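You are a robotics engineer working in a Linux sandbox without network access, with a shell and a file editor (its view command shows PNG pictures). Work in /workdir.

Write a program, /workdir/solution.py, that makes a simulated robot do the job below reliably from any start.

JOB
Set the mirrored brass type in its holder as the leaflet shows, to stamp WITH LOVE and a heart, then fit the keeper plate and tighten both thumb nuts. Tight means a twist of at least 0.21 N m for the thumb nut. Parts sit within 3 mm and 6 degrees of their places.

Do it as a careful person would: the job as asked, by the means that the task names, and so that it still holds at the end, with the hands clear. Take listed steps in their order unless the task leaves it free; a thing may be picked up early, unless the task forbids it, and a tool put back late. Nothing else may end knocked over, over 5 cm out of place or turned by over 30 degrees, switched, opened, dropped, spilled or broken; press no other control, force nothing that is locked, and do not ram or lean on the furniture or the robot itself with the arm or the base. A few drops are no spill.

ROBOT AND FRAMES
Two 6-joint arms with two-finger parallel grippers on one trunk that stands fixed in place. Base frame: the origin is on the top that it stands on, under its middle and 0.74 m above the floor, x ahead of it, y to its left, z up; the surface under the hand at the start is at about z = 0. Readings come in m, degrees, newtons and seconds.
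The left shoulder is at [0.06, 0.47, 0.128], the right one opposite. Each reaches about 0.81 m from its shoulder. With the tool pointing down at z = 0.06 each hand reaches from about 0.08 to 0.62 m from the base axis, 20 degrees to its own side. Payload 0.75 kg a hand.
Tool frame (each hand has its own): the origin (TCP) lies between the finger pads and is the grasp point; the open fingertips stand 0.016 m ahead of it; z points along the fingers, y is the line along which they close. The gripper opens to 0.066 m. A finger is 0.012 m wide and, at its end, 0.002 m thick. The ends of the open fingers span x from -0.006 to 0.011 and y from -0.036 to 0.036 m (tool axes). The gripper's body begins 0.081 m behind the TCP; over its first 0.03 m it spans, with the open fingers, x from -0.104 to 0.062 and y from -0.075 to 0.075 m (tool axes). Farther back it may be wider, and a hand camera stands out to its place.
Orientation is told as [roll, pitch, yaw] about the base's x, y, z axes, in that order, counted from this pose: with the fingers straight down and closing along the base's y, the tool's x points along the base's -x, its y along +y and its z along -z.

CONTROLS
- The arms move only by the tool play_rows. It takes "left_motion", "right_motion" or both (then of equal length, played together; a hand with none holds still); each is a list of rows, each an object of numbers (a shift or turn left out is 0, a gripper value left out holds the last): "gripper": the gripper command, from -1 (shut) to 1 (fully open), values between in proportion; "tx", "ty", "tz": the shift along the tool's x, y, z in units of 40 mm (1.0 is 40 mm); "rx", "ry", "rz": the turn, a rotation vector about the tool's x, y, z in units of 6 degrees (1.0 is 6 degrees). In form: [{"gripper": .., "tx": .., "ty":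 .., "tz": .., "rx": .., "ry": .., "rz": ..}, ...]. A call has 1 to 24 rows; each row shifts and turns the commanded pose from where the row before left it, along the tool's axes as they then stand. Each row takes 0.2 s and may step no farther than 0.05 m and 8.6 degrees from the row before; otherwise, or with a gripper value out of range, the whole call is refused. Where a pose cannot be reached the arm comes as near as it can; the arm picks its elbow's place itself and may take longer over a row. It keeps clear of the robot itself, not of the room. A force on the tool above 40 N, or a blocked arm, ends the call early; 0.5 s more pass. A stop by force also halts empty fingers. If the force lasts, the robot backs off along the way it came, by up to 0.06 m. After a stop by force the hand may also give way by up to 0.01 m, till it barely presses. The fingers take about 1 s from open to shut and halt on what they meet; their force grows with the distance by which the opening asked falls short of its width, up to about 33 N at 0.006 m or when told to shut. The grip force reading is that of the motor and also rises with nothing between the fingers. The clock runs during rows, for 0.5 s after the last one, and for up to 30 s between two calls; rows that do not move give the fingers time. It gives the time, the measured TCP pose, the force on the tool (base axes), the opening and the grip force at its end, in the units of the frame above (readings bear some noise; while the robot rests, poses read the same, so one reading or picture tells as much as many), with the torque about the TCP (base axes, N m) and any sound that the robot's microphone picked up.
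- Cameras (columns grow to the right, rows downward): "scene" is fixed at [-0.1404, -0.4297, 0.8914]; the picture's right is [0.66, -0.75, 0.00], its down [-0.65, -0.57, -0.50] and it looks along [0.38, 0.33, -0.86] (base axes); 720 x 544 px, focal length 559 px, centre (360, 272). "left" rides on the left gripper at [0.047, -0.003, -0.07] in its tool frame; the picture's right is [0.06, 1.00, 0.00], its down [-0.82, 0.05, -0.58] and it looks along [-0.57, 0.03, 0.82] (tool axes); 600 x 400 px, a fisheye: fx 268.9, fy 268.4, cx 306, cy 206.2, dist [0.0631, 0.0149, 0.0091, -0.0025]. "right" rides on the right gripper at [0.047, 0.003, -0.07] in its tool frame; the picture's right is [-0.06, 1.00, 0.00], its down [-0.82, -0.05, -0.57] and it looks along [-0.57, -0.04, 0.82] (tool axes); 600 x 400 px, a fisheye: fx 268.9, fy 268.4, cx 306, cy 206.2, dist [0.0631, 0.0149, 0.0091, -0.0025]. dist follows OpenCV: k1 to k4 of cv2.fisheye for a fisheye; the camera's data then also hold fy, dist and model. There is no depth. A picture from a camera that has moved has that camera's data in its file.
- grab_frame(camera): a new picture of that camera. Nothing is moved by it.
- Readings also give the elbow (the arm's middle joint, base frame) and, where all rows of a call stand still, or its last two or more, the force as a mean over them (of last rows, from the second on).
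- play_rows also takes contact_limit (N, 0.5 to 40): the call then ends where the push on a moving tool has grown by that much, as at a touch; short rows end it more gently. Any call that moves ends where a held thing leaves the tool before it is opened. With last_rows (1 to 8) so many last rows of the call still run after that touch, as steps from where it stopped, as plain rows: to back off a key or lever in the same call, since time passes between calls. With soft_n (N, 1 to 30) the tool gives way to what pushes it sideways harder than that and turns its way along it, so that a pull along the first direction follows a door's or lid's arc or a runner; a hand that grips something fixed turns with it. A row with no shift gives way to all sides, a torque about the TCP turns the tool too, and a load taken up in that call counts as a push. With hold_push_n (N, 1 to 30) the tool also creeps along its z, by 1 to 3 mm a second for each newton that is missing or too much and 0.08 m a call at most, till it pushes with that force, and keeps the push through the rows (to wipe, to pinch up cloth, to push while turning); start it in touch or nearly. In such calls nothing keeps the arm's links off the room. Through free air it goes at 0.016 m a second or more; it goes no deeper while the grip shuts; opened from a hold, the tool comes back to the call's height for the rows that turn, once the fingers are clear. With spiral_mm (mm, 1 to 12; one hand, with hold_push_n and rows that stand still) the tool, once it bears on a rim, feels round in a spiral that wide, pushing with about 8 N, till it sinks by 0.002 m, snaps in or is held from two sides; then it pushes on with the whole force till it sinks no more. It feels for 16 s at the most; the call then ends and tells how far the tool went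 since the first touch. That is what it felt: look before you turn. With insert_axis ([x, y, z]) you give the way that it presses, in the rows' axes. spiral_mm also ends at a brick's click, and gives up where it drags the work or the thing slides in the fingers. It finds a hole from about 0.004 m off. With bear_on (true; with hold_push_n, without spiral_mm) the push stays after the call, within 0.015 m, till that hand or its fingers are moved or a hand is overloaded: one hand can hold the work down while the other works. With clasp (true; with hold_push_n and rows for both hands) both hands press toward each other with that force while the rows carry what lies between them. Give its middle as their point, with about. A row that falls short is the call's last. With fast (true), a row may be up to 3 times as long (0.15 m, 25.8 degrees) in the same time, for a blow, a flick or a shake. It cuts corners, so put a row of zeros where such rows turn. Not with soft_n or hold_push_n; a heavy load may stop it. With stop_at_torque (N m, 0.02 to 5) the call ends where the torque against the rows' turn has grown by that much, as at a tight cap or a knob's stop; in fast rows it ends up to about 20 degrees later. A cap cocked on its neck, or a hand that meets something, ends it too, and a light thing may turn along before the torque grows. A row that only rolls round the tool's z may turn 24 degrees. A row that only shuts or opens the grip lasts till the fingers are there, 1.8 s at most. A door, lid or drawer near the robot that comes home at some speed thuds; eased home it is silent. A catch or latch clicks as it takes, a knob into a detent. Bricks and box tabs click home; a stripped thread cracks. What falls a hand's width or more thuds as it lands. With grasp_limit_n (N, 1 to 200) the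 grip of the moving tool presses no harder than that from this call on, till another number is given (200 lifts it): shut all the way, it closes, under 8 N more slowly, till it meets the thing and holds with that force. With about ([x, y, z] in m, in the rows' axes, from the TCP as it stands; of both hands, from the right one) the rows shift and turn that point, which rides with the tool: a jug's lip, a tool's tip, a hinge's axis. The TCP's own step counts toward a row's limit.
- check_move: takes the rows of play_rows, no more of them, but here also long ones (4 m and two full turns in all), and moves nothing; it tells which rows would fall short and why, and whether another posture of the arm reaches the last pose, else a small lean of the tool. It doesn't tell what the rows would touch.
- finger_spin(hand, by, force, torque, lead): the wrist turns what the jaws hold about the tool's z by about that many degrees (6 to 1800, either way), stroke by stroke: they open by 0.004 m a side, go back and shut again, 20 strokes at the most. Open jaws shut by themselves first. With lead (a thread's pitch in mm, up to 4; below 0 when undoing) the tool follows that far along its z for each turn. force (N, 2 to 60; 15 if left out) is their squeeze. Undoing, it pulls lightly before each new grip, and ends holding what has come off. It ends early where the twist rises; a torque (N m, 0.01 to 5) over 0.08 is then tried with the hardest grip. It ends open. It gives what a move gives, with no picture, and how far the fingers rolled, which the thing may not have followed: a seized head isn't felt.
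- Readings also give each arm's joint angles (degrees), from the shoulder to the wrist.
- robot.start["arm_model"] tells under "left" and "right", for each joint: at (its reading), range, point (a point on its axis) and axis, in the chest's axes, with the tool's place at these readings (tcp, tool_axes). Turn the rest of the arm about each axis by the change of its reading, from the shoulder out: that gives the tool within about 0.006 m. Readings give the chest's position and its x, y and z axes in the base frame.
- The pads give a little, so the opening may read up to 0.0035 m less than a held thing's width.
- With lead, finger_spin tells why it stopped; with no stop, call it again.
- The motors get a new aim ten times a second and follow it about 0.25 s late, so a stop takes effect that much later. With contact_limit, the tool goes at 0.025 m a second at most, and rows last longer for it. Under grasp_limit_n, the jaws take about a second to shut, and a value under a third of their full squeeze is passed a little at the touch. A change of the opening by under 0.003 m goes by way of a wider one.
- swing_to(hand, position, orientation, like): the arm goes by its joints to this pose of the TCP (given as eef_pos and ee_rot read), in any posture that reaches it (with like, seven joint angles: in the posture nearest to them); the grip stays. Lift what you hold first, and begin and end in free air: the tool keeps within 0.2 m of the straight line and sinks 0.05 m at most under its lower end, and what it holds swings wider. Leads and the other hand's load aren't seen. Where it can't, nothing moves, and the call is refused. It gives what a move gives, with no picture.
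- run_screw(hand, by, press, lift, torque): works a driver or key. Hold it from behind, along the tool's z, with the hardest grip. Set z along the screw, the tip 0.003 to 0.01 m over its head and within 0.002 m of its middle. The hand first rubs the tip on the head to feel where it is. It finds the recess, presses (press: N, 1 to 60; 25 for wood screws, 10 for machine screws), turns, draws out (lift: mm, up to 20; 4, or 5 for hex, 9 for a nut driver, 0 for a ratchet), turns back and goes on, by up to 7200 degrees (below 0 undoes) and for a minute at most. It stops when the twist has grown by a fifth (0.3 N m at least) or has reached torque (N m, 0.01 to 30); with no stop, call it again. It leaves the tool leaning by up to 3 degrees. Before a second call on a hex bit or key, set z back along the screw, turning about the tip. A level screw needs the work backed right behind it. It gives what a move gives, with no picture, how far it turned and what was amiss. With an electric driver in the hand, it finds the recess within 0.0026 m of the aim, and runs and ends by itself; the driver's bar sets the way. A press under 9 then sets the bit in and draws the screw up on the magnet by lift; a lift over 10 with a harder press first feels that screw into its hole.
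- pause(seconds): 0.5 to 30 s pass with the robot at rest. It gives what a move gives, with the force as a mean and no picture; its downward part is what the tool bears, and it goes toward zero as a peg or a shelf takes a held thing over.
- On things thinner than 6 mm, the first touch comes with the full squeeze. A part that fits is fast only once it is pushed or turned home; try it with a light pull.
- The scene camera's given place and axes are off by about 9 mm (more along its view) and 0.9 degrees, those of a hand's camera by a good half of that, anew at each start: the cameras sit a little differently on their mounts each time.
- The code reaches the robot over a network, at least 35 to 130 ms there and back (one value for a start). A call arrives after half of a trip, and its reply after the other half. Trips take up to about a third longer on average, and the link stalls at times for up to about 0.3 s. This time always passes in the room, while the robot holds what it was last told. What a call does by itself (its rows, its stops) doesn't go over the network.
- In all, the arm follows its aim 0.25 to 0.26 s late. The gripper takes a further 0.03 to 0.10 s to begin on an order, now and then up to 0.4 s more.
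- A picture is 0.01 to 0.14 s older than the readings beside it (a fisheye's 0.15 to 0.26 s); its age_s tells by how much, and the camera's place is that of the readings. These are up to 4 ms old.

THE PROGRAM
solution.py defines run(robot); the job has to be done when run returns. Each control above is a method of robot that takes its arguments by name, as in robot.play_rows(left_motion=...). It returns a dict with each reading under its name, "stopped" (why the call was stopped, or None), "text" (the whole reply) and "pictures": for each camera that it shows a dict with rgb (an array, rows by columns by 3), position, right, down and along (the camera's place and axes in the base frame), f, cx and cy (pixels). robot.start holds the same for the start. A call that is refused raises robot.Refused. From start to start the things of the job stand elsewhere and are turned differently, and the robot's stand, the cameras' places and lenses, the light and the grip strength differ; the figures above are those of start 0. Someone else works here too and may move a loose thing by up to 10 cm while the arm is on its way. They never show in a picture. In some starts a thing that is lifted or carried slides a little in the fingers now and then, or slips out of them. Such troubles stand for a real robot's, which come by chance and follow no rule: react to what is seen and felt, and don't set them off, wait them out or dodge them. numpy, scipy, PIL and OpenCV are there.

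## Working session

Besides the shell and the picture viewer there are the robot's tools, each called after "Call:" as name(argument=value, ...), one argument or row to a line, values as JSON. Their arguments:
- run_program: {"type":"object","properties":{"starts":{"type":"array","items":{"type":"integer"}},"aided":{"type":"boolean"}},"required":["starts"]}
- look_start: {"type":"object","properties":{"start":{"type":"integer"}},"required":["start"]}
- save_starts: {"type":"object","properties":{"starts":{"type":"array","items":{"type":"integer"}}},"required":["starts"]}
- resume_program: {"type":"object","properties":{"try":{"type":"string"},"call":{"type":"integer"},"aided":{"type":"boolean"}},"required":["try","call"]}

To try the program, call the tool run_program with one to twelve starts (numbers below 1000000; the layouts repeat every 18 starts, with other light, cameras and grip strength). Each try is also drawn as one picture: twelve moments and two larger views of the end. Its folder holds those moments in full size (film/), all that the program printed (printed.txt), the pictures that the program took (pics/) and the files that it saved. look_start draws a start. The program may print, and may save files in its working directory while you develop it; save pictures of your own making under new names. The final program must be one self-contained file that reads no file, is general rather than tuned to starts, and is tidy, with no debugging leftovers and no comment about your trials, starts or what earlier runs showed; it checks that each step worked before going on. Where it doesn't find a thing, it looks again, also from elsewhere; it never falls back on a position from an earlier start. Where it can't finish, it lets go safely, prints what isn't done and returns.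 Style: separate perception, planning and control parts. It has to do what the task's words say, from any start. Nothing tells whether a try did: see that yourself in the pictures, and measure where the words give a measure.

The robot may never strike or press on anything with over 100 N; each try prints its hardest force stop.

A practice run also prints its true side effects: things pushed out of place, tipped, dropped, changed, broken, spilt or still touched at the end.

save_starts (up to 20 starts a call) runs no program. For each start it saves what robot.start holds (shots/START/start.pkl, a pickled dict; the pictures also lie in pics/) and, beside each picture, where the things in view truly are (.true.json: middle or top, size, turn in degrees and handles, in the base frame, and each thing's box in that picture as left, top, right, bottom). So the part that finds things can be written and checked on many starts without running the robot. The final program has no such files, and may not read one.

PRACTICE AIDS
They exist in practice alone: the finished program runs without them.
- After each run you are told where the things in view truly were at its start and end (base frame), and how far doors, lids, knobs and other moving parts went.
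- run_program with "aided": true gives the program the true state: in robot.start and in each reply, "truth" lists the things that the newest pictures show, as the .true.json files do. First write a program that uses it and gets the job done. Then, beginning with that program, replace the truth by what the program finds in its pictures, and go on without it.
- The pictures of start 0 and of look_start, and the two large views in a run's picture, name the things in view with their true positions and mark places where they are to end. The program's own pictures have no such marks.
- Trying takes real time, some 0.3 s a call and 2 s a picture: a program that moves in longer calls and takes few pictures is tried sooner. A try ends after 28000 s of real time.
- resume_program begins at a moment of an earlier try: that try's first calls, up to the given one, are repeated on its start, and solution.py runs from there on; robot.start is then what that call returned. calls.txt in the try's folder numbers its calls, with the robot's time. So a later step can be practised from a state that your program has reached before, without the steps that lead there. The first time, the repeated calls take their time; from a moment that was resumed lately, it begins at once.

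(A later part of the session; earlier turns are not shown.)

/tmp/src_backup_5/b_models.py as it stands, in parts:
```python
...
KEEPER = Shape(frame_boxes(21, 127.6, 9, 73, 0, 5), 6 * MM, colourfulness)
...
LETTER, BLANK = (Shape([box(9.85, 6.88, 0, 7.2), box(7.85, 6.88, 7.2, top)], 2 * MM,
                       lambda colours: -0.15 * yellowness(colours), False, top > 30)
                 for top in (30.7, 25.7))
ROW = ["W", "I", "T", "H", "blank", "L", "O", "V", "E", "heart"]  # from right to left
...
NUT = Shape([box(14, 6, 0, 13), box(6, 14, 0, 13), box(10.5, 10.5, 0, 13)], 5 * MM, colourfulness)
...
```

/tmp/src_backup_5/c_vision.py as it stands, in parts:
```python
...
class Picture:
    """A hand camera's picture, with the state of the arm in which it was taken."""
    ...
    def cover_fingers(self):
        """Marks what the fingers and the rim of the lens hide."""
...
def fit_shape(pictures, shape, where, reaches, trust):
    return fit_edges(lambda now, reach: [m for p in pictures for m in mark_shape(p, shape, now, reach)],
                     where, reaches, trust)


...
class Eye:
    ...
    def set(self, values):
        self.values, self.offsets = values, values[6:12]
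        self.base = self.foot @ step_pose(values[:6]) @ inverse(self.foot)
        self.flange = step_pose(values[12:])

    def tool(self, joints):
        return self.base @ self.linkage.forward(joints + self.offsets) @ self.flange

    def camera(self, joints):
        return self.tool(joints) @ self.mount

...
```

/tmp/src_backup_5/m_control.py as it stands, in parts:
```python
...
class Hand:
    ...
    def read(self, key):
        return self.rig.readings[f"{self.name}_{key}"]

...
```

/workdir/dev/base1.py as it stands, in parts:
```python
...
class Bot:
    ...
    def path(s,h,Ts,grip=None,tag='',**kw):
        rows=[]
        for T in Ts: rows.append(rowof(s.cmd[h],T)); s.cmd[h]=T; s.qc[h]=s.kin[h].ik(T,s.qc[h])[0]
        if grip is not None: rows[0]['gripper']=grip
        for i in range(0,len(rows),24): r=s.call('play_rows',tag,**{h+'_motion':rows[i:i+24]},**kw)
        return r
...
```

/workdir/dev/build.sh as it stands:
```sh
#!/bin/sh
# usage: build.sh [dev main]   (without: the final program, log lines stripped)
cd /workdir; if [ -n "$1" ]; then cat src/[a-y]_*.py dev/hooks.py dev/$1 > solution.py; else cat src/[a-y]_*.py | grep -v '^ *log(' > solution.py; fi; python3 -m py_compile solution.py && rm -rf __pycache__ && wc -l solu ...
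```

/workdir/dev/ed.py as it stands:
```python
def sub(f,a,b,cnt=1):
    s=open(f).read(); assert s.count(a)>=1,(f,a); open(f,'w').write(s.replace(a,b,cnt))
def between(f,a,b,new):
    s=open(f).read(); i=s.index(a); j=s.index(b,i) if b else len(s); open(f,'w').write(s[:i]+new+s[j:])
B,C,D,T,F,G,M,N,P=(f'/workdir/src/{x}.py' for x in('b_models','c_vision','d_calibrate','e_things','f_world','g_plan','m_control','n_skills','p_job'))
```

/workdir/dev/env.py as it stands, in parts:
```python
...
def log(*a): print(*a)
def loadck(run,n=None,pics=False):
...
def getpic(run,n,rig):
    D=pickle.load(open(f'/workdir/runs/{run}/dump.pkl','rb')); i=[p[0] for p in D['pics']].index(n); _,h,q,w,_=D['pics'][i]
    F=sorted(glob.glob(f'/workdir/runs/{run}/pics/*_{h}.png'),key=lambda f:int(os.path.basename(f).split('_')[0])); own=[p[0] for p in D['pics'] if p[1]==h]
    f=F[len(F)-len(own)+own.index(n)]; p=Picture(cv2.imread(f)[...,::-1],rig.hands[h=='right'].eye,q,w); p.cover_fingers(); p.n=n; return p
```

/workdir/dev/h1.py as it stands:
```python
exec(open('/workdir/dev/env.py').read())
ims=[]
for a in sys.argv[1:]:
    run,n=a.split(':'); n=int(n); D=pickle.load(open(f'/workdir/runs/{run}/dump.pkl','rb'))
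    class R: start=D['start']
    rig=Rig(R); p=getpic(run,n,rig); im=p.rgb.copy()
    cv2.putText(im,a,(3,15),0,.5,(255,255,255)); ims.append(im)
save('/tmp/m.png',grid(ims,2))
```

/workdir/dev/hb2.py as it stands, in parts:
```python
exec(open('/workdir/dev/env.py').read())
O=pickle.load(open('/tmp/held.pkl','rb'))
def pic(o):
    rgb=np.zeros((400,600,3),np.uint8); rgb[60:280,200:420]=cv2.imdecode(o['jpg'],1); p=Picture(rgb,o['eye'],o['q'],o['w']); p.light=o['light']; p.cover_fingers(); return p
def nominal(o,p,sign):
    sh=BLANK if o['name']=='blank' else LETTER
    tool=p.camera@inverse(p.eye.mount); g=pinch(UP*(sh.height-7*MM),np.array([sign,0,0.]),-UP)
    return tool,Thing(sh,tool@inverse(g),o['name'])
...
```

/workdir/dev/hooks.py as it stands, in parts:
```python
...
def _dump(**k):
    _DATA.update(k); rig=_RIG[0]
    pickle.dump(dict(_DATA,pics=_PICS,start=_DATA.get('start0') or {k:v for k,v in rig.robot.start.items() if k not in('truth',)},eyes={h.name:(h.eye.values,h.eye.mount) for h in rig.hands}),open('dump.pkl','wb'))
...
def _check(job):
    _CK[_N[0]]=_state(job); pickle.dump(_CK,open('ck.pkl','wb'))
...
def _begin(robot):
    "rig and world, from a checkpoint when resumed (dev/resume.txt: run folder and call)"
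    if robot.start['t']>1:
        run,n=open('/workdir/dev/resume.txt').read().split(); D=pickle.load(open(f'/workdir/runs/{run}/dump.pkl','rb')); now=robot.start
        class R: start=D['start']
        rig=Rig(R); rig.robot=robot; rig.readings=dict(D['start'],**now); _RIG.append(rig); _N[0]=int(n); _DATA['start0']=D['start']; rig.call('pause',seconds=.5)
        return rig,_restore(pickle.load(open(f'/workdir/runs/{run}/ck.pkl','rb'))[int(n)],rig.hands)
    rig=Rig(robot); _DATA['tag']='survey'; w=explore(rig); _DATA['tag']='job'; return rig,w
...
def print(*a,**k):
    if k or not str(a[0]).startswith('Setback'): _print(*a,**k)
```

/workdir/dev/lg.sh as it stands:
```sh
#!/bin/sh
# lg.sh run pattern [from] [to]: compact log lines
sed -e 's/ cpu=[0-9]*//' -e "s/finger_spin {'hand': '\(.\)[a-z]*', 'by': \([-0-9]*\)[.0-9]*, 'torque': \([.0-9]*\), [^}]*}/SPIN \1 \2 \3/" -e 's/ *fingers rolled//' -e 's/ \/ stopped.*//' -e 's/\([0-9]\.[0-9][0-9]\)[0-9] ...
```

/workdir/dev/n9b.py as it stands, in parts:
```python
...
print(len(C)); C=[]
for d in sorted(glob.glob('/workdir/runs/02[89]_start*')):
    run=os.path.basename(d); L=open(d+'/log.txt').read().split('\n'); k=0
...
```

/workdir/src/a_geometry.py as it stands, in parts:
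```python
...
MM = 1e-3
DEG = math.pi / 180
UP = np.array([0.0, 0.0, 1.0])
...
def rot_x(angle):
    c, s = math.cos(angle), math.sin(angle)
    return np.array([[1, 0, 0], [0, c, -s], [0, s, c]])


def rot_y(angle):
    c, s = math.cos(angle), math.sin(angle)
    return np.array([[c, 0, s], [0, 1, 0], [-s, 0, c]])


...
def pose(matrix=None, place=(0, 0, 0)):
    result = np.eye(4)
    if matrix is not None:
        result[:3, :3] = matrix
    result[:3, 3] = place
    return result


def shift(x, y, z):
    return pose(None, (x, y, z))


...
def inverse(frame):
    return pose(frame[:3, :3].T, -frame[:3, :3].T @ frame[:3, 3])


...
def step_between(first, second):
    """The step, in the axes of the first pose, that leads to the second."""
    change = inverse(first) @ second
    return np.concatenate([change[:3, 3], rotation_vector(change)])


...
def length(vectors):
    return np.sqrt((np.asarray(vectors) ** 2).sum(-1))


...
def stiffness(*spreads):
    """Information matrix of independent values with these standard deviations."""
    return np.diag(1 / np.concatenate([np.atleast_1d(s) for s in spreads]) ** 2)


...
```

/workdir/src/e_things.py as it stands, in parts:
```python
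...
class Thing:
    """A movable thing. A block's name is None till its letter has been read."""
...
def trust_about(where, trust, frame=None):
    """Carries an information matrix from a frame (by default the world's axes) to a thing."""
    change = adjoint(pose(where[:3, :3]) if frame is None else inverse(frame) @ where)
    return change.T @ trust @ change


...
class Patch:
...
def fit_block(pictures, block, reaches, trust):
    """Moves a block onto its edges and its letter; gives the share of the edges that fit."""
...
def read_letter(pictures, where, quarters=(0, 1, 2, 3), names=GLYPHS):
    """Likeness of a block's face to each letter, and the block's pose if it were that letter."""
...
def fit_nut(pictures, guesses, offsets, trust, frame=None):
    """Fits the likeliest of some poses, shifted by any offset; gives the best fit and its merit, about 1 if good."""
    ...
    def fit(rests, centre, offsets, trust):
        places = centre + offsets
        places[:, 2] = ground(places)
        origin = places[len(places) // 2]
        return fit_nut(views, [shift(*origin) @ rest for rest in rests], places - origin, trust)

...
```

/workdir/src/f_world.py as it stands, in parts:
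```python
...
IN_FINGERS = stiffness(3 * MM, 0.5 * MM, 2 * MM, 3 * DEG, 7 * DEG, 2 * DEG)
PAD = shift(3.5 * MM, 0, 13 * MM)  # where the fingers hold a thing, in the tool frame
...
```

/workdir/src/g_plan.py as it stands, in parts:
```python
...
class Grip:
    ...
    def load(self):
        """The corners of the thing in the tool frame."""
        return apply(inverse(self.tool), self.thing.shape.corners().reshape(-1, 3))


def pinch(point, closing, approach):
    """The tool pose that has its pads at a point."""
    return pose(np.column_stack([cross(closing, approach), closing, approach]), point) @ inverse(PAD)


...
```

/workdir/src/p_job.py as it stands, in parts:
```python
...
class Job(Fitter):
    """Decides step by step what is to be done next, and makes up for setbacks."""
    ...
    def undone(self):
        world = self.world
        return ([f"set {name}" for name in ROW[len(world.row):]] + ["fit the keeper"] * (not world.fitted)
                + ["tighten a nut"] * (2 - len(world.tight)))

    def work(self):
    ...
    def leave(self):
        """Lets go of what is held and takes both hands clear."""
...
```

```bash
cd /workdir; W=260 dev/lg.sh 034_start98 'keeper|misses|combed|row \[|SETB|put|pick|held' 225 350 | head -60; for d in runs/034_*; do echo -n "$(grep -c '  keeper [0-9]' $d/log.txt) "; done
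```

```text
[228 t=366] pick heart left ease 1.00 open 32 lean 0 err [-0.6 0.23 -1.25 -0.08 -0.09 0.07]
[232 t=371] held True [ 0.51 -0.01 0.5 -0.05 -0.16 -0.45]
[240 t=383] row [] W:[ 0.27 -0.16]3 I:[ 0.45 -0.95]-2 T:[-0.24 0.13]0 H:[-0.23 -0.06]-0 blank:[ 0.21 -0.17]0 L:[-0.34 0.92]1 O:[-0.41 0.33]6 V:[-0.75 -0.07]-1 E:[-0.54 -0.35]0 heart:[-0.4 0.28]-0
[244 t=389] misses -0.1 -0.6 0.5 0.4 - 1.4 0.7 0.3 -0.0 0.6
[244 t=389] misses -0.1 -0.7 0.2 0.3 - 1.1 0.2 -0.2 -0.5 -0.0
[248 t=396] keeper seen 0.83 [ 0.28 0.12 -0.53 -0.19 -0.08 -0.03]
[248 t=396] approach keeper False [342.31 55.56 22.47]
[252 t=402] pick keeper left ease 1.00 open 58 lean 0 err [-0.92 0.93 -2.56 -0.16 -0.05 -0.02]
[257 t=408] held True [-4.02 0.01 -0.56 -0.04 -0.03 -0.02]
[259 t=410] row ['heart'] W:[-0.56 0.23] I:[ 0.3 -0.21] T:[-0.3 0.71] H:[-0.26 0.61] blank:[ 0.21 -0.17] L:[-0.46 1.13] O:[-0.49 0.57] V:[-0.69 0.07] E:[-0.61 -0.3 ] heart:[-0.07 -0.01]
[259 t=410] keeper 0 1 -0.05 0.03
[262 t=417] combed [-0.45 -0.79 20.85] 0.8
[270 t=429] held True [ 9.09 -0.06 0.23 -0.13 -4.1 0.1 ]
[273 t=432] row ['heart'] W:[-0.22 -0.13] I:[-0.16 -0.54] T:[0.08 0.5 ] H:[0.13 0.39] blank:[ 0.21 -0.17] L:[-0.12 1.04] O:[-0.16 0.5 ] V:[-0.41 0.08] E:[-0.27 -0.29] heart:[-0.07 -0.01]
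[273 t=432] keeper 1 1 -0.05 4.10
[276 t=439] combed [ 0.05 0.02 20.7 ] 2.6
[284 t=451] held True [-1.76 0.11 0.63 0.24 7.05 0.01]
[287 t=454] row ['heart'] W:[-0.48 0.09] I:[-0.01 -0.22] T:[-0.59 0.54] H:[-0.56 0.42] blank:[ 0.21 -0.17] L:[-0.34 1. ] O:[-0.45 0.44] V:[-0.66 -0.02] E:[-0.54 -0.35] heart:[-0.07 -0.01]
[287 t=454] keeper 2 1 1.24 -7.05
[290 t=461] combed [-0.58 0.68 20.93] 1.1
[298 t=473] held True [-1.74 0.03 0.61 0.12 7. -0. ]
[298 t=473] SETBACK the keeper does not go over the row and the studs
[301 t=477] held True [-0.12 -0.12 0.24 -0.09 0.31 0.11]
[303 t=480] put keeper [342.63 55.87 20.07] [ 0.31 -1.06 -0.14 -0.01 -0.13 -0.27]
[309 t=489] misses 0.1 -0.2 0.4 0.4 - 1.0 0.6 0.3 -0.0 -0.3
[309 t=489] misses 0.0 -0.5 0.3 0.2 - 1.0 0.3 -0.2 -0.5 -0.9
[313 t=496] keeper seen 0.85 [ 0.21 1.31 -0.72 -0.26 -0.07 -0.42]
[313 t=496] approach keeper False [342.86 57.19 21.85]
[317 t=502] pick keeper left ease 1.00 open 58 lean 1 err [-0.53 0.51 -1.93 0.01 0.03 0.19]
[321 t=507] held True [ 4.06 0.08 0.91 0.07 -0.22 -0.12]
[323 t=510] row ['heart'] W:[-0.79 0.16] I:[-0.05 -0.24] T:[-0.64 0.44] H:[-0.54 0.34] blank:[ 0.21 -0.17] L:[-0.51 1.09] O:[-0.62 0.47] V:[-0.77 0.04] E:[-0.63 -0.37] heart:[-0.55 -0.88]
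[323 t=510] keeper 0 1 -0.41 0.21
[326 t=516] combed [-1.32 -1.3 17.67] -1.8
[334 t=528] misses 1.1 0.8 0.5 0.6 - 1.3 0.8 0.4 0.0 -0.2
[334 t=528] misses 0.4 0.1 0.0 -0.1 - 0.4 -0.1 -0.5 -0.8 -1.2
[345 t=550] pick nut right ease 1.00 open 43 lean 9 err [-1.98 0.01 -1.26 0.06 -0.2 0.16]
[349 t=557] nut held 1.36
[349 t=557] held True [ 0.67 -0.21 -0.48 -0.6 -0.4 0.52]
0 3 1 1 1 1 1 1 1 1 1 4 
```

```bash
cd /workdir; for d in runs/03[124]_*; do echo -n "${d#runs/} "; grep -A12 'pick keeper' $d/log.txt | grep -m1 held | sed 's/.*held//' | tr -s ' ' | tr -d '\n'; echo " n=$(grep -c '  keeper [0-9]' $d/log.txt)"; done | awk '{x=$0; gsub(/[][]/," ",x); split(x,a," "); if (a[3]>1||a[3]<-1||$NF!="n=1") print}'; python3 dev/h1.py 034_start98:257 034_start98:259 034_start98:321 034_start98:323
```

```text
031_start68  True [-0.11 -0.05 0.57 0.08 0.38 -0.12] n=2
031_start73  True [ 4.29 0.15 0.83 0.29 -0.8 0.14] n=3
032_start76  True [ 4.31 0.14 0.99 0.2 -0.97 0.14] n=2
032_start77  True [ 3.96 -0.01 2.6 -0.04 0.2 0.02] n=1
032_start79  n=0
032_start87  True [ 0.03 -0.14 1.07 -0.06 -0.09 -0.03] n=2
034_start102  n=0
034_start104  True [ 0.04 -0.12 1.68 -0.11 -0.14 -0.04] n=3
034_start90  True [ 4.25 -0.05 1.19 -0.05 -0.69 0.21] n=1
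034_start95  True [ 4.01 0.02 1.23 0.05 -0.03 -0.01] n=1
034_start98  True [-4.02 0.01 -0.56 -0.04 -0.03 -0.02] n=4
```

View /tmp/m.png

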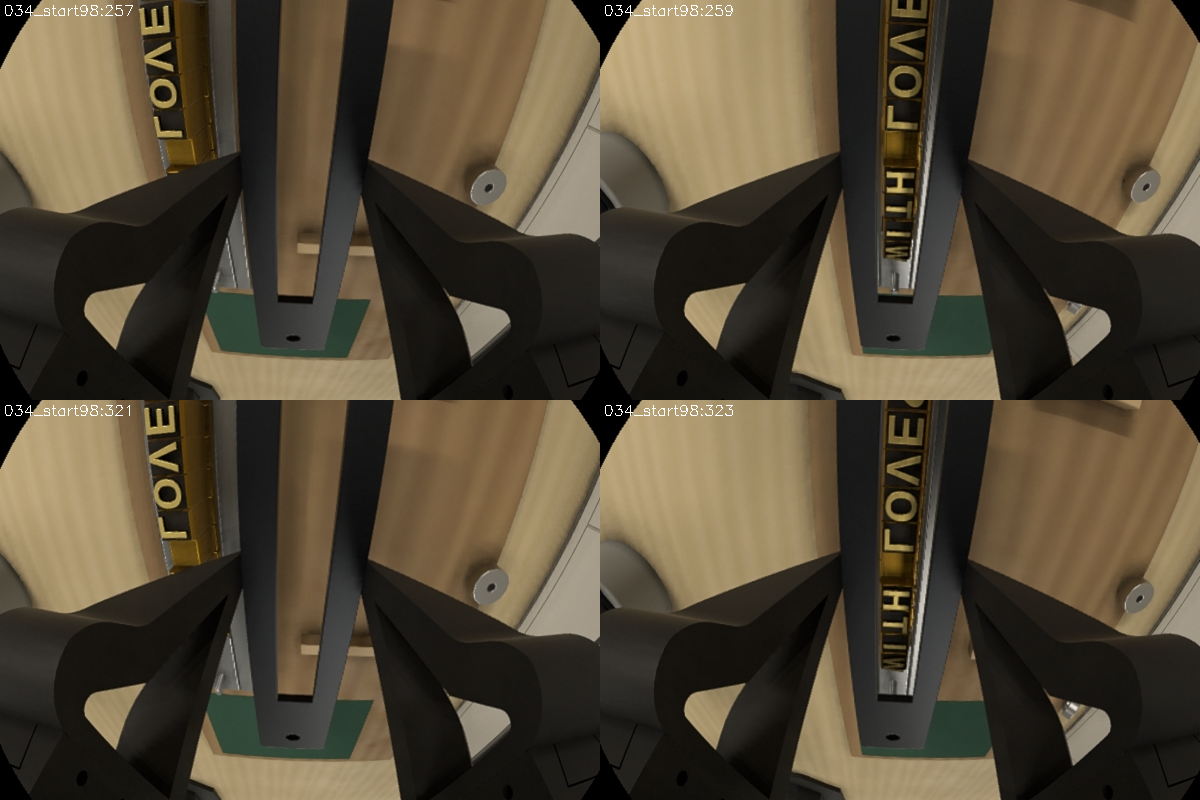

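```bash
cd /workdir; cat > dev/hk1.py <<'E'
exec(open('/workdir/dev/env.py').read())
import re
out=[]
for d in sorted(glob.glob('/workdir/runs/02[89]_start*')+glob.glob('/workdir/runs/03[0124]_start*')):
    run=os.path.basename(d); L=open(d+'/log.txt').read().split('\n')
    for i,l in enumerate(L):
        if 'pick keeper' not in l: continue
        err=np.array([float(x) for x in l[l.rindex('[')+1:l.rindex(']')].split()])
        rest=L[i+1:]; j=next((k for k,x in enumerate(rest) if ' pick ' in x),len(rest)); rest=rest[:j]
        h=[x for x in rest if ' held ' in x and 'left the tool' not in x]
        if not h: continue
        n=int(h[0][1:].split()[0]); dl=np.array([float(x) for x in h[0][h[0].rindex('[')+1:h[0].rindex(']')].split()])
        try: rig,w=loadck(run,n); p=getpic(run,n,rig)
        except Exception as e: print(run,n,repr(e)); continue
        out.append(dict(run=run,n=n,err=err,d=dl,png=cv2.imencode('.png',p.rgb)[1],eye=p.eye,q=p.joints,w=p.opening,tries=sum('  keeper ' in x and 'seen' not in x for x in rest),fail=any('SETBACK' in x for x in rest)))
pickle.dump(out,open('/tmp/heldk.pkl','wb')); print(len(out))
E
python3 dev/hk1.py | tail -3; cat > dev/hk2.py <<'E'
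exec(open('/workdir/dev/env.py').read())
O=pickle.load(open('/tmp/heldk.pkl','rb'))
for o in O:
    p=Picture(cv2.imdecode(o['png'],1),o['eye'],o['q'],o['w']); p.cover_fingers(); tool=p.camera@inverse(p.eye.mount)
    g=pinch(1.5*MM*UP,np.array([1.,0,0]),-UP)@shift(o['err'][0]*MM,0,o['err'][2]*MM); first=tool@inverse(g)
    sg=np.sign(first[:3,1]@-tool[:3,0])
    trust=trust_about(first,IN_FINGERS,tool@PAD); S=[]
    for along in (-8,-4,-2,0,2,4,8):
        S.append(max(fit_shape([p],KEEPER,first@shift(0,sg*along*MM,0)@pose(rot_x(tip*DEG)),(12,6,3,2),trust+stiffness(1,.03*MM,1,1,.5*DEG,1))[1] for tip in(0,-3,3)))
    free,s=fit_shape([p],KEEPER,first,(12,6,3,2),trust)
    print(o['run'][1:3]+o['run'][9:],o['n'],'log',o['d'][0].round(1),'tries',o['tries'],'F' if o['fail'] else ' ',*[f'{100*x:.0f}' for x in S],'free',(step_between(g,inverse(free)@tool)/([MM]*3+[DEG]*3))[[0,2,4]].round(1).tolist(),round(s,2))
E
time python3 dev/hk2.py
```

```text
71
2836 254 log 0.0 tries 1   80 72 87 86 86 86 83 free [2.6, -0.1, -0.4] 0.86
2837 229 log -0.0 tries 7 F 56 57 58 68 68 65 60 free [3.2, 2.9, -0.3] 0.66
2837 324 log 0.0 tries 7 F 66 63 63 55 54 51 52 free [-3.9, 1.0, -0.6] 0.63
2837 437 log 0.0 tries 7 F 56 66 64 64 56 55 52 free [-1.8, 2.0, -0.3] 0.63
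2838 333 log -0.1 tries 1   57 57 58 65 62 63 55 free [2.3, 1.1, 0.1] 0.63
2840 271 log -0.1 tries 0 F 64 68 71 75 76 70 63 free [0.3, 0.8, 0.2] 0.76
2840 340 log -0.0 tries 1   64 65 72 75 78 75 62 free [0.6, 0.3, -0.0] 0.76
2841 347 log -0.2 tries 1   58 57 63 75 71 66 57 free [2.2, 0.7, 0.3] 0.7
2842 557 log -0.1 tries 1   69 71 71 78 73 75 74 free [2.4, 0.7, 0.1] 0.73
2843 298 log -0.0 tries 1   55 56 60 66 62 64 54 free [2.6, 0.5, -0.3] 0.62
2844 229 log -0.1 tries 1   54 53 56 63 60 61 56 free [0.7, 1.2, 0.3] 0.62
2945 297 log -0.1 tries 1   53 56 57 64 62 62 51 free [1.7, 1.5, 0.2] 0.69
2946 451 log 3.9 tries 1   52 53 51 54 63 62 54 free [2.4, 0.5, 0.6] 0.61
2947 298 log -0.1 tries 1   55 56 58 66 66 63 57 free [1.4, 0.8, 0.1] 0.65
2948 317 log -0.0 tries 1   80 82 80 87 85 84 81 free [1.8, 2.1, -0.0] 0.85
2949 292 log 0.1 tries 1   60 64 58 64 67 66 61 free [3.4, 2.5, -0.6] 0.65
2950 250 log -0.1 tries 4 F 59 58 65 68 64 61 55 free [0.2, 1.0, 0.3] 0.68
2951 445 log -0.2 tries 1   63 63 64 67 68 73 57 free [3.9, 1.6, -0.3] 0.71
2952 353 log 0.1 tries 1   73 78 79 76 76 71 70 free [-0.9, -0.4, -0.4] 0.79
2953 294 log -0.1 tries 1   51 57 56 66 67 53 58 free [0.6, 0.2, 0.3] 0.67
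2955 267 log 0.0 tries 1   71 73 70 72 78 79 74 free [3.5, 2.4, -0.5] 0.81
2957 315 log 4.2 tries 2   58 55 60 64 65 67 56 free [1.9, 2.3, 0.4] 0.69
2961 296 log -0.0 tries 1   53 55 61 65 61 59 59 free [2.0, 0.5, -0.2] 0.64
300 60 log -0.0 tries 0   68 62 67 73 72 69 63 free [1.8, -0.1, -0.2] 0.72
3010 60 log -0.2 tries 0   53 51 61 63 61 61 52 free [1.8, 2.0, 0.2] 0.61
3011 62 log 0.0 tries 0   57 55 60 65 66 65 60 free [1.6, 1.2, -0.0] 0.7
3014 62 log -0.1 tries 0   58 56 67 66 68 64 55 free [1.7, 4.1, 0.1] 0.67
3015 62 log 8.4 tries 0 F 65 72 65 62 73 71 75 free [4.9, 1.3, -0.8] 0.69
3015 95 log 0.1 tries 0   67 71 60 62 74 76 73 free [5.6, 0.7, -0.9] 0.74
302 61 log -0.0 tries 0   57 63 63 77 72 65 63 free [2.3, 2.0, 0.1] 0.7
303 67 log 0.0 tries 0 F 49 57 62 66 63 58 56 free [0.8, 1.0, -0.1] 0.61
305 62 log 0.0 tries 0   54 57 58 60 64 62 56 free [1.1, 1.7, 0.1] 0.63
306 60 log 0.0 tries 0   67 68 75 72 68 69 67 free [-0.2, 1.2, 0.2] 0.7
307 61 log -0.1 tries 0   56 58 68 68 63 62 56 free [0.6, 0.8, 0.1] 0.66
308 61 log -0.1 tries 0   50 54 55 66 61 59 56 free [1.4, 1.1, 0.3] 0.63
309 61 log -0.1 tries 0   52 53 56 65 61 62 52 free [1.6, 0.5, 0.2] 0.62
3154 273 log -0.0 tries 1   63 62 72 73 72 71 65 free [2.1, 1.3, -0.2] 0.69
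3156 393 log -0.0 tries 1   65 71 63 80 75 72 63 free [0.9, 1.0, -0.0] 0.7
3158 297 log -0.1 tries 1   68 68 71 78 79 77 70 free [0.4, 0.8, 0.3] 0.79
3159 331 log -0.1 tries 1   56 58 61 70 65 60 64 free [2.2, 0.7, -0.2] 0.66
3160 385 log 0.0 tries 1   75 73 74 82 81 79 76 free [1.2, 0.3, -0.2] 0.8
3162 244 log -0.1 tries 1   55 59 56 67 65 62 50 free [1.5, 0.4, 0.2] 0.64
3163 308 log -0.0 tries 1   53 57 58 65 63 62 54 free [2.4, 0.5, -0.4] 0.62
3168 267 log -0.1 tries 2   60 64 68 73 76 69 58 free [1.3, 2.2, 0.2] 0.73
3169 357 log -0.0 tries 1   72 71 70 78 79 79 72 free [2.1, 2.0, -0.2] 0.78
3170 351 log -0.1 tries 1   74 76 71 74 81 80 73 free [2.1, 2.0, 0.0] 0.8
3171 279 log -0.3 tries 1   56 58 61 64 69 66 61 free [0.2, 1.4, 1.1] 0.67
3173 251 log 4.3 tries 3   62 59 67 68 68 72 61 free [1.5, 2.3, -0.2] 0.72
3274 438 log -0.0 tries 1   54 54 58 66 63 58 54 free [2.1, 0.5, -0.2] 0.64
3275 284 log 0.1 tries 1   71 75 75 75 81 76 73 free [2.0, 1.2, -0.2] 0.83
3276 290 log 4.3 tries 2   88 90 77 87 96 95 87 free [2.5, 2.3, -0.7] 0.93
3277 401 log 4.0 tries 1   62 58 59 62 68 69 63 free [2.0, 2.4, 0.6] 0.71
3278 417 log -0.0 tries 1   66 66 75 71 72 73 66 free [0.3, 1.0, 0.2] 0.75
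3280 235 log -0.1 tries 1   55 58 59 69 65 64 63 free [2.9, 1.2, -0.2] 0.65
3281 330 log -0.0 tries 1   57 60 58 65 65 64 56 free [1.0, 0.9, 0.1] 0.66
3282 456 log 0.0 tries 1   54 60 68 71 67 62 56 free [1.6, 0.8, -0.1] 0.7
3283 285 log 0.1 tries 1   57 63 61 65 70 67 62 free [3.1, 1.7, -0.4] 0.68
3287 374 log 0.0 tries 2   77 77 76 83 83 79 79 free [4.4, 1.8, -0.6] 0.78
3289 259 log -0.3 tries 1   52 60 51 60 68 58 60 free [3.3, 0.7, 0.6] 0.61
34104 251 log 0.0 tries 3   59 58 64 69 69 64 53 free [0.9, 1.6, -0.2] 0.68
34105 360 log -0.1 tries 1   71 75 70 77 82 76 72 free [3.2, 1.9, -0.1] 0.8
34107 320 log 0.0 tries 1   49 48 52 60 68 59 55 free [1.4, -2.4, 0.3] 0.72
3490 288 log 4.2 tries 1   70 76 71 70 79 77 72 free [3.9, 1.2, -0.6] 0.77
3491 281 log 0.0 tries 1   59 57 68 70 67 65 58 free [0.1, 0.5, -0.1] 0.7
3492 339 log 0.0 tries 1   63 61 65 69 69 69 60 free [1.0, 0.8, -0.1] 0.79
3493 333 log -0.1 tries 1   53 60 57 65 65 61 57 free [2.6, 0.6, -0.3] 0.63
3494 299 log -0.0 tries 1   66 70 71 78 78 75 68 free [-0.0, 2.0, 0.0] 0.78
3495 370 log 4.0 tries 1   56 64 57 57 66 64 59 free [2.5, 1.0, 0.3] 0.72
3497 300 log -0.0 tries 1   52 55 59 67 62 61 47 free [2.0, 0.4, -0.3] 0.64
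3498 257 log -4.0 tries 3 F 74 83 73 76 87 81 79 free [2.1, 1.8, 0.1] 0.95
3498 321 log 4.1 tries 1   65 62 59 64 73 72 65 free [1.5, 0.4, 0.2] 0.8
real	0m23.083s
user	0m23.026s
sys	0m0.048s
```

```bash
cd /workdir; cat > dev/hk3.py <<'E'
exec(open('/workdir/dev/env.py').read())
O=pickle.load(open('/tmp/heldk.pkl','rb'))
def held_keeper(picture, where, pad):
    def best(starts, trust):
        return max((fit_shape([picture], KEEPER, start @ pose(rot_x(tip * DEG)), (12, 6, 3, 2), trust) for start in starts for tip in (0,-3,3)), key=lambda fit: fit[1])
    trust = trust_about(where, IN_FINGERS, pad)
    free, s = best([where @ shift(0, along*MM, 0) for along in (0,-5,5)], trust)
    slid = (where[:3,3] - free[:3,3]) @ pad[:3,0] - 1.8*MM
    start = shift(*-slid * pad[:3,0]) @ where if abs(slid) > 3*MM else where
    return (*best([start], trust + stiffness(1, 0.03*MM, 1,1,0.5*DEG,1)),slid/MM)
R=[]
for o in O:
    p=Picture(cv2.imdecode(o['png'],1),o['eye'],o['q'],o['w']); p.cover_fingers(); tool=p.camera@inverse(p.eye.mount)
    g=pinch(1.5*MM*UP,np.array([1.,0,0]),-UP)@shift(o['err'][0]*MM,0,o['err'][2]*MM); r=[]
    for dx,tip in (0,0),(6,0),(-6,0),(0,6),(0,-6):
        first=tool@PAD@pose(rot_y(tip*DEG))@inverse(PAD)@shift(dx*MM,0,0)@inverse(g); w,s,slid=held_keeper(p,first,tool@PAD)
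        e=step_between(g@PAD,inverse(w)@tool@PAD)/([MM]*3+[DEG]*3); r.append((e[0],e[4],s,slid))
    R.append(r); r=np.array(r)
    if np.abs(r[:,0]).max()>3 or r[:,2].min()<.53 or abs(r[:,1]).max()>1.5: print(o['run'][1:3]+o['run'][9:],o['n'],r[:,0].round(1),r[:,1].round(1),r[:,2])
R=np.array(R); print('slid',R[:,:,3].mean(0),R[:,:,3].std(0)); print('along',R[:,:,0].mean(0),R[:,:,0].std(0)); print('tip',R[:,:,1].mean(0),R[:,:,1].std(0))
E
time python3 dev/hk3.py
```

```text
2837 324 [-5.90 -6.00 -6.00 -5.80 -6.40] [-0.50 -0.50 -0.50 -0.50 -0.40] [ 0.66  0.66  0.66  0.65  0.67]
2837 437 [-3.20 -5.90 -3.20 -0.10 -5.20] [-0.20  0.20 -0.20 -0.60  0.20] [ 0.64  0.66  0.64  0.65  0.68]
2949 292 [ 3.40 -2.50  5.90 -0.20  0.10] [-0.70 -0.90 -0.90 -0.40 -0.10] [ 0.67  0.62  0.62  0.62  0.62]
3015 62 [-5.50  1.30  6.00 -5.40  0.50] [-1.10 -0.60 -1.00 -1.00  0.20] [ 0.64  0.70  0.70  0.64  0.64]
3015 95 [ 3.60  3.10  6.10  3.30  0.40] [-0.70 -0.60 -1.10 -0.60 -0.20] [ 0.76  0.73  0.70  0.74  0.68]
306 60 [ 0.10 -6.00 -1.60 -0.00 -3.10] [ 0.10  0.10  0.40  0.10  2.00] [ 0.72  0.66  0.74  0.72  0.52]
3276 290 [-0.10 -0.40  2.70  3.20  0.40] [-0.30 -0.20 -0.80 -0.80 -0.40] [ 0.87  0.86  0.96  0.96  0.89]
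3280 235 [ -0.00 -10.00   1.50  -0.10  -5.80] [ 0.40 -0.10  0.10  0.50 -0.10] [ 0.69  0.56  0.66  0.68  0.60]
34107 320 [-0.00 -0.70  6.10 -0.40  4.30] [ 0.00 -0.10 -0.60 -0.10 -0.90] [ 0.60  0.52  0.53  0.53  0.58]
slid [-0.48  4.88 -5.38  0.13 -1.08] [ 1.67  1.93  1.76  1.68  1.73]
along [-0.10 -1.12  0.69 -0.23 -0.08] [ 1.18  1.89  1.95  1.09  1.41]
tip [ 0.17  0.26  0.07  0.13  0.19] [ 0.36  0.39  0.40  0.40  0.41]
real	1m0.635s
user	1m0.563s
sys	0m0.048s
```

```bash
cd /workdir; python3 - <<'E'
s=open('dev/hk3.py').read()
a=s.index('def held_keeper'); b=s.index('R=[]')
s=s[:a]+'''def held_keeper(picture, where, pad):
    def fits(starts, trust):
        return sorted((fit_shape([picture], KEEPER, start @ pose(rot_x(tip * DEG)), (12, 6, 3, 2), trust) for start in starts for tip in (0,-3,3)), key=lambda fit: -fit[1])
    trust = trust_about(where, IN_FINGERS, pad)
    free = fits([where @ shift(0, along*MM, 0) for along in (0,-5,5)], trust)[:5]
    slid = np.median([(where[:3,3] - f[:3,3]) @ pad[:3,0] for f,_ in free]) - 1.5*MM
    start = shift(*-slid * pad[:3,0]) @ where if abs(slid) > 3*MM else where
    return (*fits([start], trust + stiffness(1, 0.03*MM, 1,1,0.5*DEG,1))[0],slid/MM)
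'''+s[b:]
open('dev/hk3.py','w').write(s)
E
time python3 dev/hk3.py
```

```text
2837 324 [-5.90 -6.00 -1.90 -5.50 -6.00] [-0.50 -0.50 -1.10 -0.50 -0.50] [ 0.66  0.66  0.62  0.64  0.66]
2837 437 [-3.20 -5.90 -3.20 -0.10 -3.80] [-0.20  0.20 -0.20 -0.60 -0.10] [ 0.64  0.66  0.64  0.65  0.66]
2949 292 [ 3.50 -6.10  5.90  3.80  0.10] [-0.70 -0.50 -0.90 -0.70 -0.10] [ 0.67  0.57  0.62  0.66  0.62]
3015 62 [ 3.50  3.20  6.00  3.70  0.50] [-0.80 -0.70 -1.00 -0.80  0.20] [ 0.75  0.76  0.70  0.73  0.64]
3015 95 [ 3.60  3.40  6.10  3.60  0.40] [-0.70 -0.60 -1.10 -0.70 -0.20] [ 0.72  0.74  0.70  0.73  0.68]
3160 385 [ 0.00 -0.50  6.00 -0.20  0.20] [-0.00 -0.00 -0.20 -0.00 -0.10] [ 0.82  0.83  0.71  0.82  0.82]
3276 290 [-0.10  0.40  6.10  3.40  0.40] [-0.30 -0.30 -1.10 -0.80 -0.40] [ 0.87  0.88  0.90  0.97  0.89]
3287 374 [-0.00  2.20  2.90  3.00  0.20] [ 0.10 -0.40 -0.40 -0.40  0.20] [ 0.83  0.83  0.84  0.83  0.85]
3289 259 [-0.00 -6.00  6.00 -0.20  0.10] [ 1.20  0.40  0.30  0.80  1.10] [ 0.60  0.55  0.59  0.68  0.61]
34107 320 [-0.00 -0.40  6.10 -0.40  0.60] [ 0.00  0.30 -0.60 -0.10  0.30] [ 0.60  0.57  0.53  0.53  0.70]
3490 288 [ 0.00  2.20  6.10  3.10  0.30] [ 0.20 -0.30 -1.10 -0.50  0.10] [ 0.70  0.79  0.77  0.79  0.70]
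slid [ 0.14  5.55 -4.89  0.80 -0.37] [ 1.56  1.88  1.78  1.56  1.49]
along [ 0.02 -0.41  1.29  0.10  0.01] [ 1.08  1.78  2.07  1.26  0.95]
tip [ 0.17  0.20  0.01  0.12  0.20] [ 0.35  0.37  0.42  0.40  0.35]
real	0m58.763s
user	0m58.707s
sys	0m0.040s
```

```bash
cd /workdir; python3 - <<'E'
exec(open('dev/ed.py').read())
between(F,'def examine_held(',None,'''def fit_held_keeper(picture, keeper, pad):
    """Only its far end is seen, and seems a little too far off, so that only a large shift along its length is told."""
    def fits(starts, trust):
        return sorted((fit_shape([picture], KEEPER, start @ pose(rot_x(tip * DEG)), (12, 6, 3, 2), trust)
                       for start in starts for tip in (0, -3, 3)), key=lambda fit: -fit[1])

    trust = trust_about(keeper.pose, IN_FINGERS, pad)
    free = fits([keeper.pose @ shift(0, along * MM, 0) for along in (0, -5, 5)], trust)[:5]
    slid = np.median([(where[:3, 3] - keeper.pose[:3, 3]) @ pad[:3, 0] for where, _ in free]) + 1.6 * MM
    start = shift(*slid * pad[:3, 0]) @ keeper.pose if abs(slid) > 3 * MM else keeper.pose
    where, share = fits([start], trust + stiffness(1, 0.03 * MM, 1, 1, 0.5 * DEG, 1))[0]
    log('   keeper held', round(slid / MM, 1), round(share, 2))
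    return where if share > 0.5 else None


def fit_held_nut(picture, nut, pad):
    guesses = [pad @ pose(rot_y(angle * DEG)) @ inverse(pad) @ nut.pose for angle in (0, 14, -14, 28, -28)]
    offsets = np.arange(-8, 9)[:, None] * MM * pad[:3, 0]
    where, merit = fit_nut([picture], guesses, offsets, IN_FINGERS + stiffness([1] * 3, [2 * DEG] * 3), pad)
    log('   nut held', round(merit, 2))
    return where if merit > 0.7 else None


def fit_held_block(picture, block, pad):
    """Brass behind the block may lead a fit astray and make it seem tipped, so that the least tipped is preferred."""
    fits = []
    for along, reaches in [(x, (7, 3, 2)) for x in (0, -1.5, 1.5, -3, 3)] + [(0, (20, 12, 6, 3, 2))]:
        trial = Thing(block.shape, shift(*along * MM * pad[:3, 0]) @ block.pose, block.name)
        share = fit_block([picture], trial, reaches, trust_about(block.pose, IN_FINGERS, pad))
        if share > 0.5:
            fits.append((share - 0.06 * length(step_between(block.pose, trial.pose)[3:]) / DEG, trial.pose))
    return max(fits, key=lambda fit: fit[0], default=(0, None))[1]


def examine_held(thing, picture):
    """Measures how a thing sits in the fingers; false if it is not seen there."""
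    fit = {KEEPER: fit_held_keeper, NUT: fit_held_nut}.get(thing.shape, fit_held_block)
    where = fit(picture, thing, picture.camera @ inverse(picture.eye.mount) @ PAD)
    thing.pose = thing.pose if where is None else where
    return where is not None
''')
E
cat > /tmp/t3.py <<'E'
__name__='x'
exec(open('/workdir/dev/hb2.py').read())
K=pickle.load(open('/tmp/heldk.pkl','rb'))
for o in K[1:4]+K[-3:]:
    p=Picture(cv2.imdecode(o['png'],1),o['eye'],o['q'],o['w']); p.cover_fingers(); tool=p.camera@inverse(p.eye.mount)
    g=pinch(1.5*MM*UP,np.array([1.,0,0]),-UP)@shift(o['err'][0]*MM,0,o['err'][2]*MM); th=Thing(KEEPER,tool@inverse(g)); print(o['run'],examine_held(th,p),step_between(g,inverse(th.pose)@tool)/([MM]*3+[DEG]*3))
o=next(o for o in O if (o['run'],o['n'])==('034_start102',127)); p=pic(o)
for sign in 1,-1:
    tool,th=nominal(o,p,sign); a=th.pose; th.pose=shift(*1.9*MM*tool[:3,0])@th.pose; print(examine_held(th,p),step_between(inverse(a)@tool,inverse(th.pose)@tool)/([MM]*3+[DEG]*3),{k:round(v[0],2) for k,v in read_letter([p],th.pose).items() if v[0]>.6})
E
python3 /tmp/t3.py
```

```text
   keeper held -1.0 0.68
028_start37 True [-0.19  0.15  3.52  0.25  0.02  0.09]
   keeper held 6.0 0.66
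028_start37 True [-5.92  0.12  1.30  0.27 -0.47  0.11]
   keeper held 3.5 0.64
028_start37 True [-3.57  0.14  2.30  0.29 -0.10  0.07]
   keeper held 1.8 0.67
034_start97 True [ 0.01 -0.06  0.62 -0.05 -0.03  0.15]
   keeper held -0.6 0.76
034_start98 True [-0.05 -0.03  1.94 -0.17  0.19 -0.01]
   keeper held 0.2 0.64
034_start98 True [-0.03  0.01  0.94 -0.03  0.11 -0.13]
True [-0.57  0.06  1.01  0.14  0.51 -0.25] {'I': 0.79, 'T': 0.93, 'H': 0.68, 'E': 0.6}
True [-0.93 -0.20  1.42 -0.51  0.90 -0.58] {'I': 0.79, 'T': 0.95, 'H': 0.67, 'E': 0.6}
```

```bash
cd /workdir; cat > dev/m_i.py <<'E'
# full job with injected false beliefs
_step=Job.step; _F=set(); _S=int(os.getcwd().split('start')[-1].split('_')[0])
def _st(self):
    w=self.world
    if not any(h.held for h in self.hands) and not self.row_checks:
        if 'a' not in _F and len(w.row)>=1 and _S%3==0:
            b=next((b for b in w.blocks if b.name==ROW[len(w.row)] and b.shape is LETTER),None)
            if b: _F.add('a'); log('FAULT misname',b.name); b.name,b.sure='N',True
        if 'b' not in _F and len(w.row)==(5,7,10)[_S//3%3] and _S%3==1:
            _F.add('b'); log('FAULT forget',w.row.pop().name)
    _check(self); _dump(); _step(self)
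Job.step=_st
def run(robot):
    try:
        rig,world=_begin(robot); job=Job(rig,world)
        job.work(); job.leave(); log('END',job.undone()); print('END',job.undone(),_F); _check(job)
    except Exception: log(traceback.format_exc()); print('EXC')
    _dump()
E
dev/build.sh m_i.py
```

```text
2877 solution.py
```

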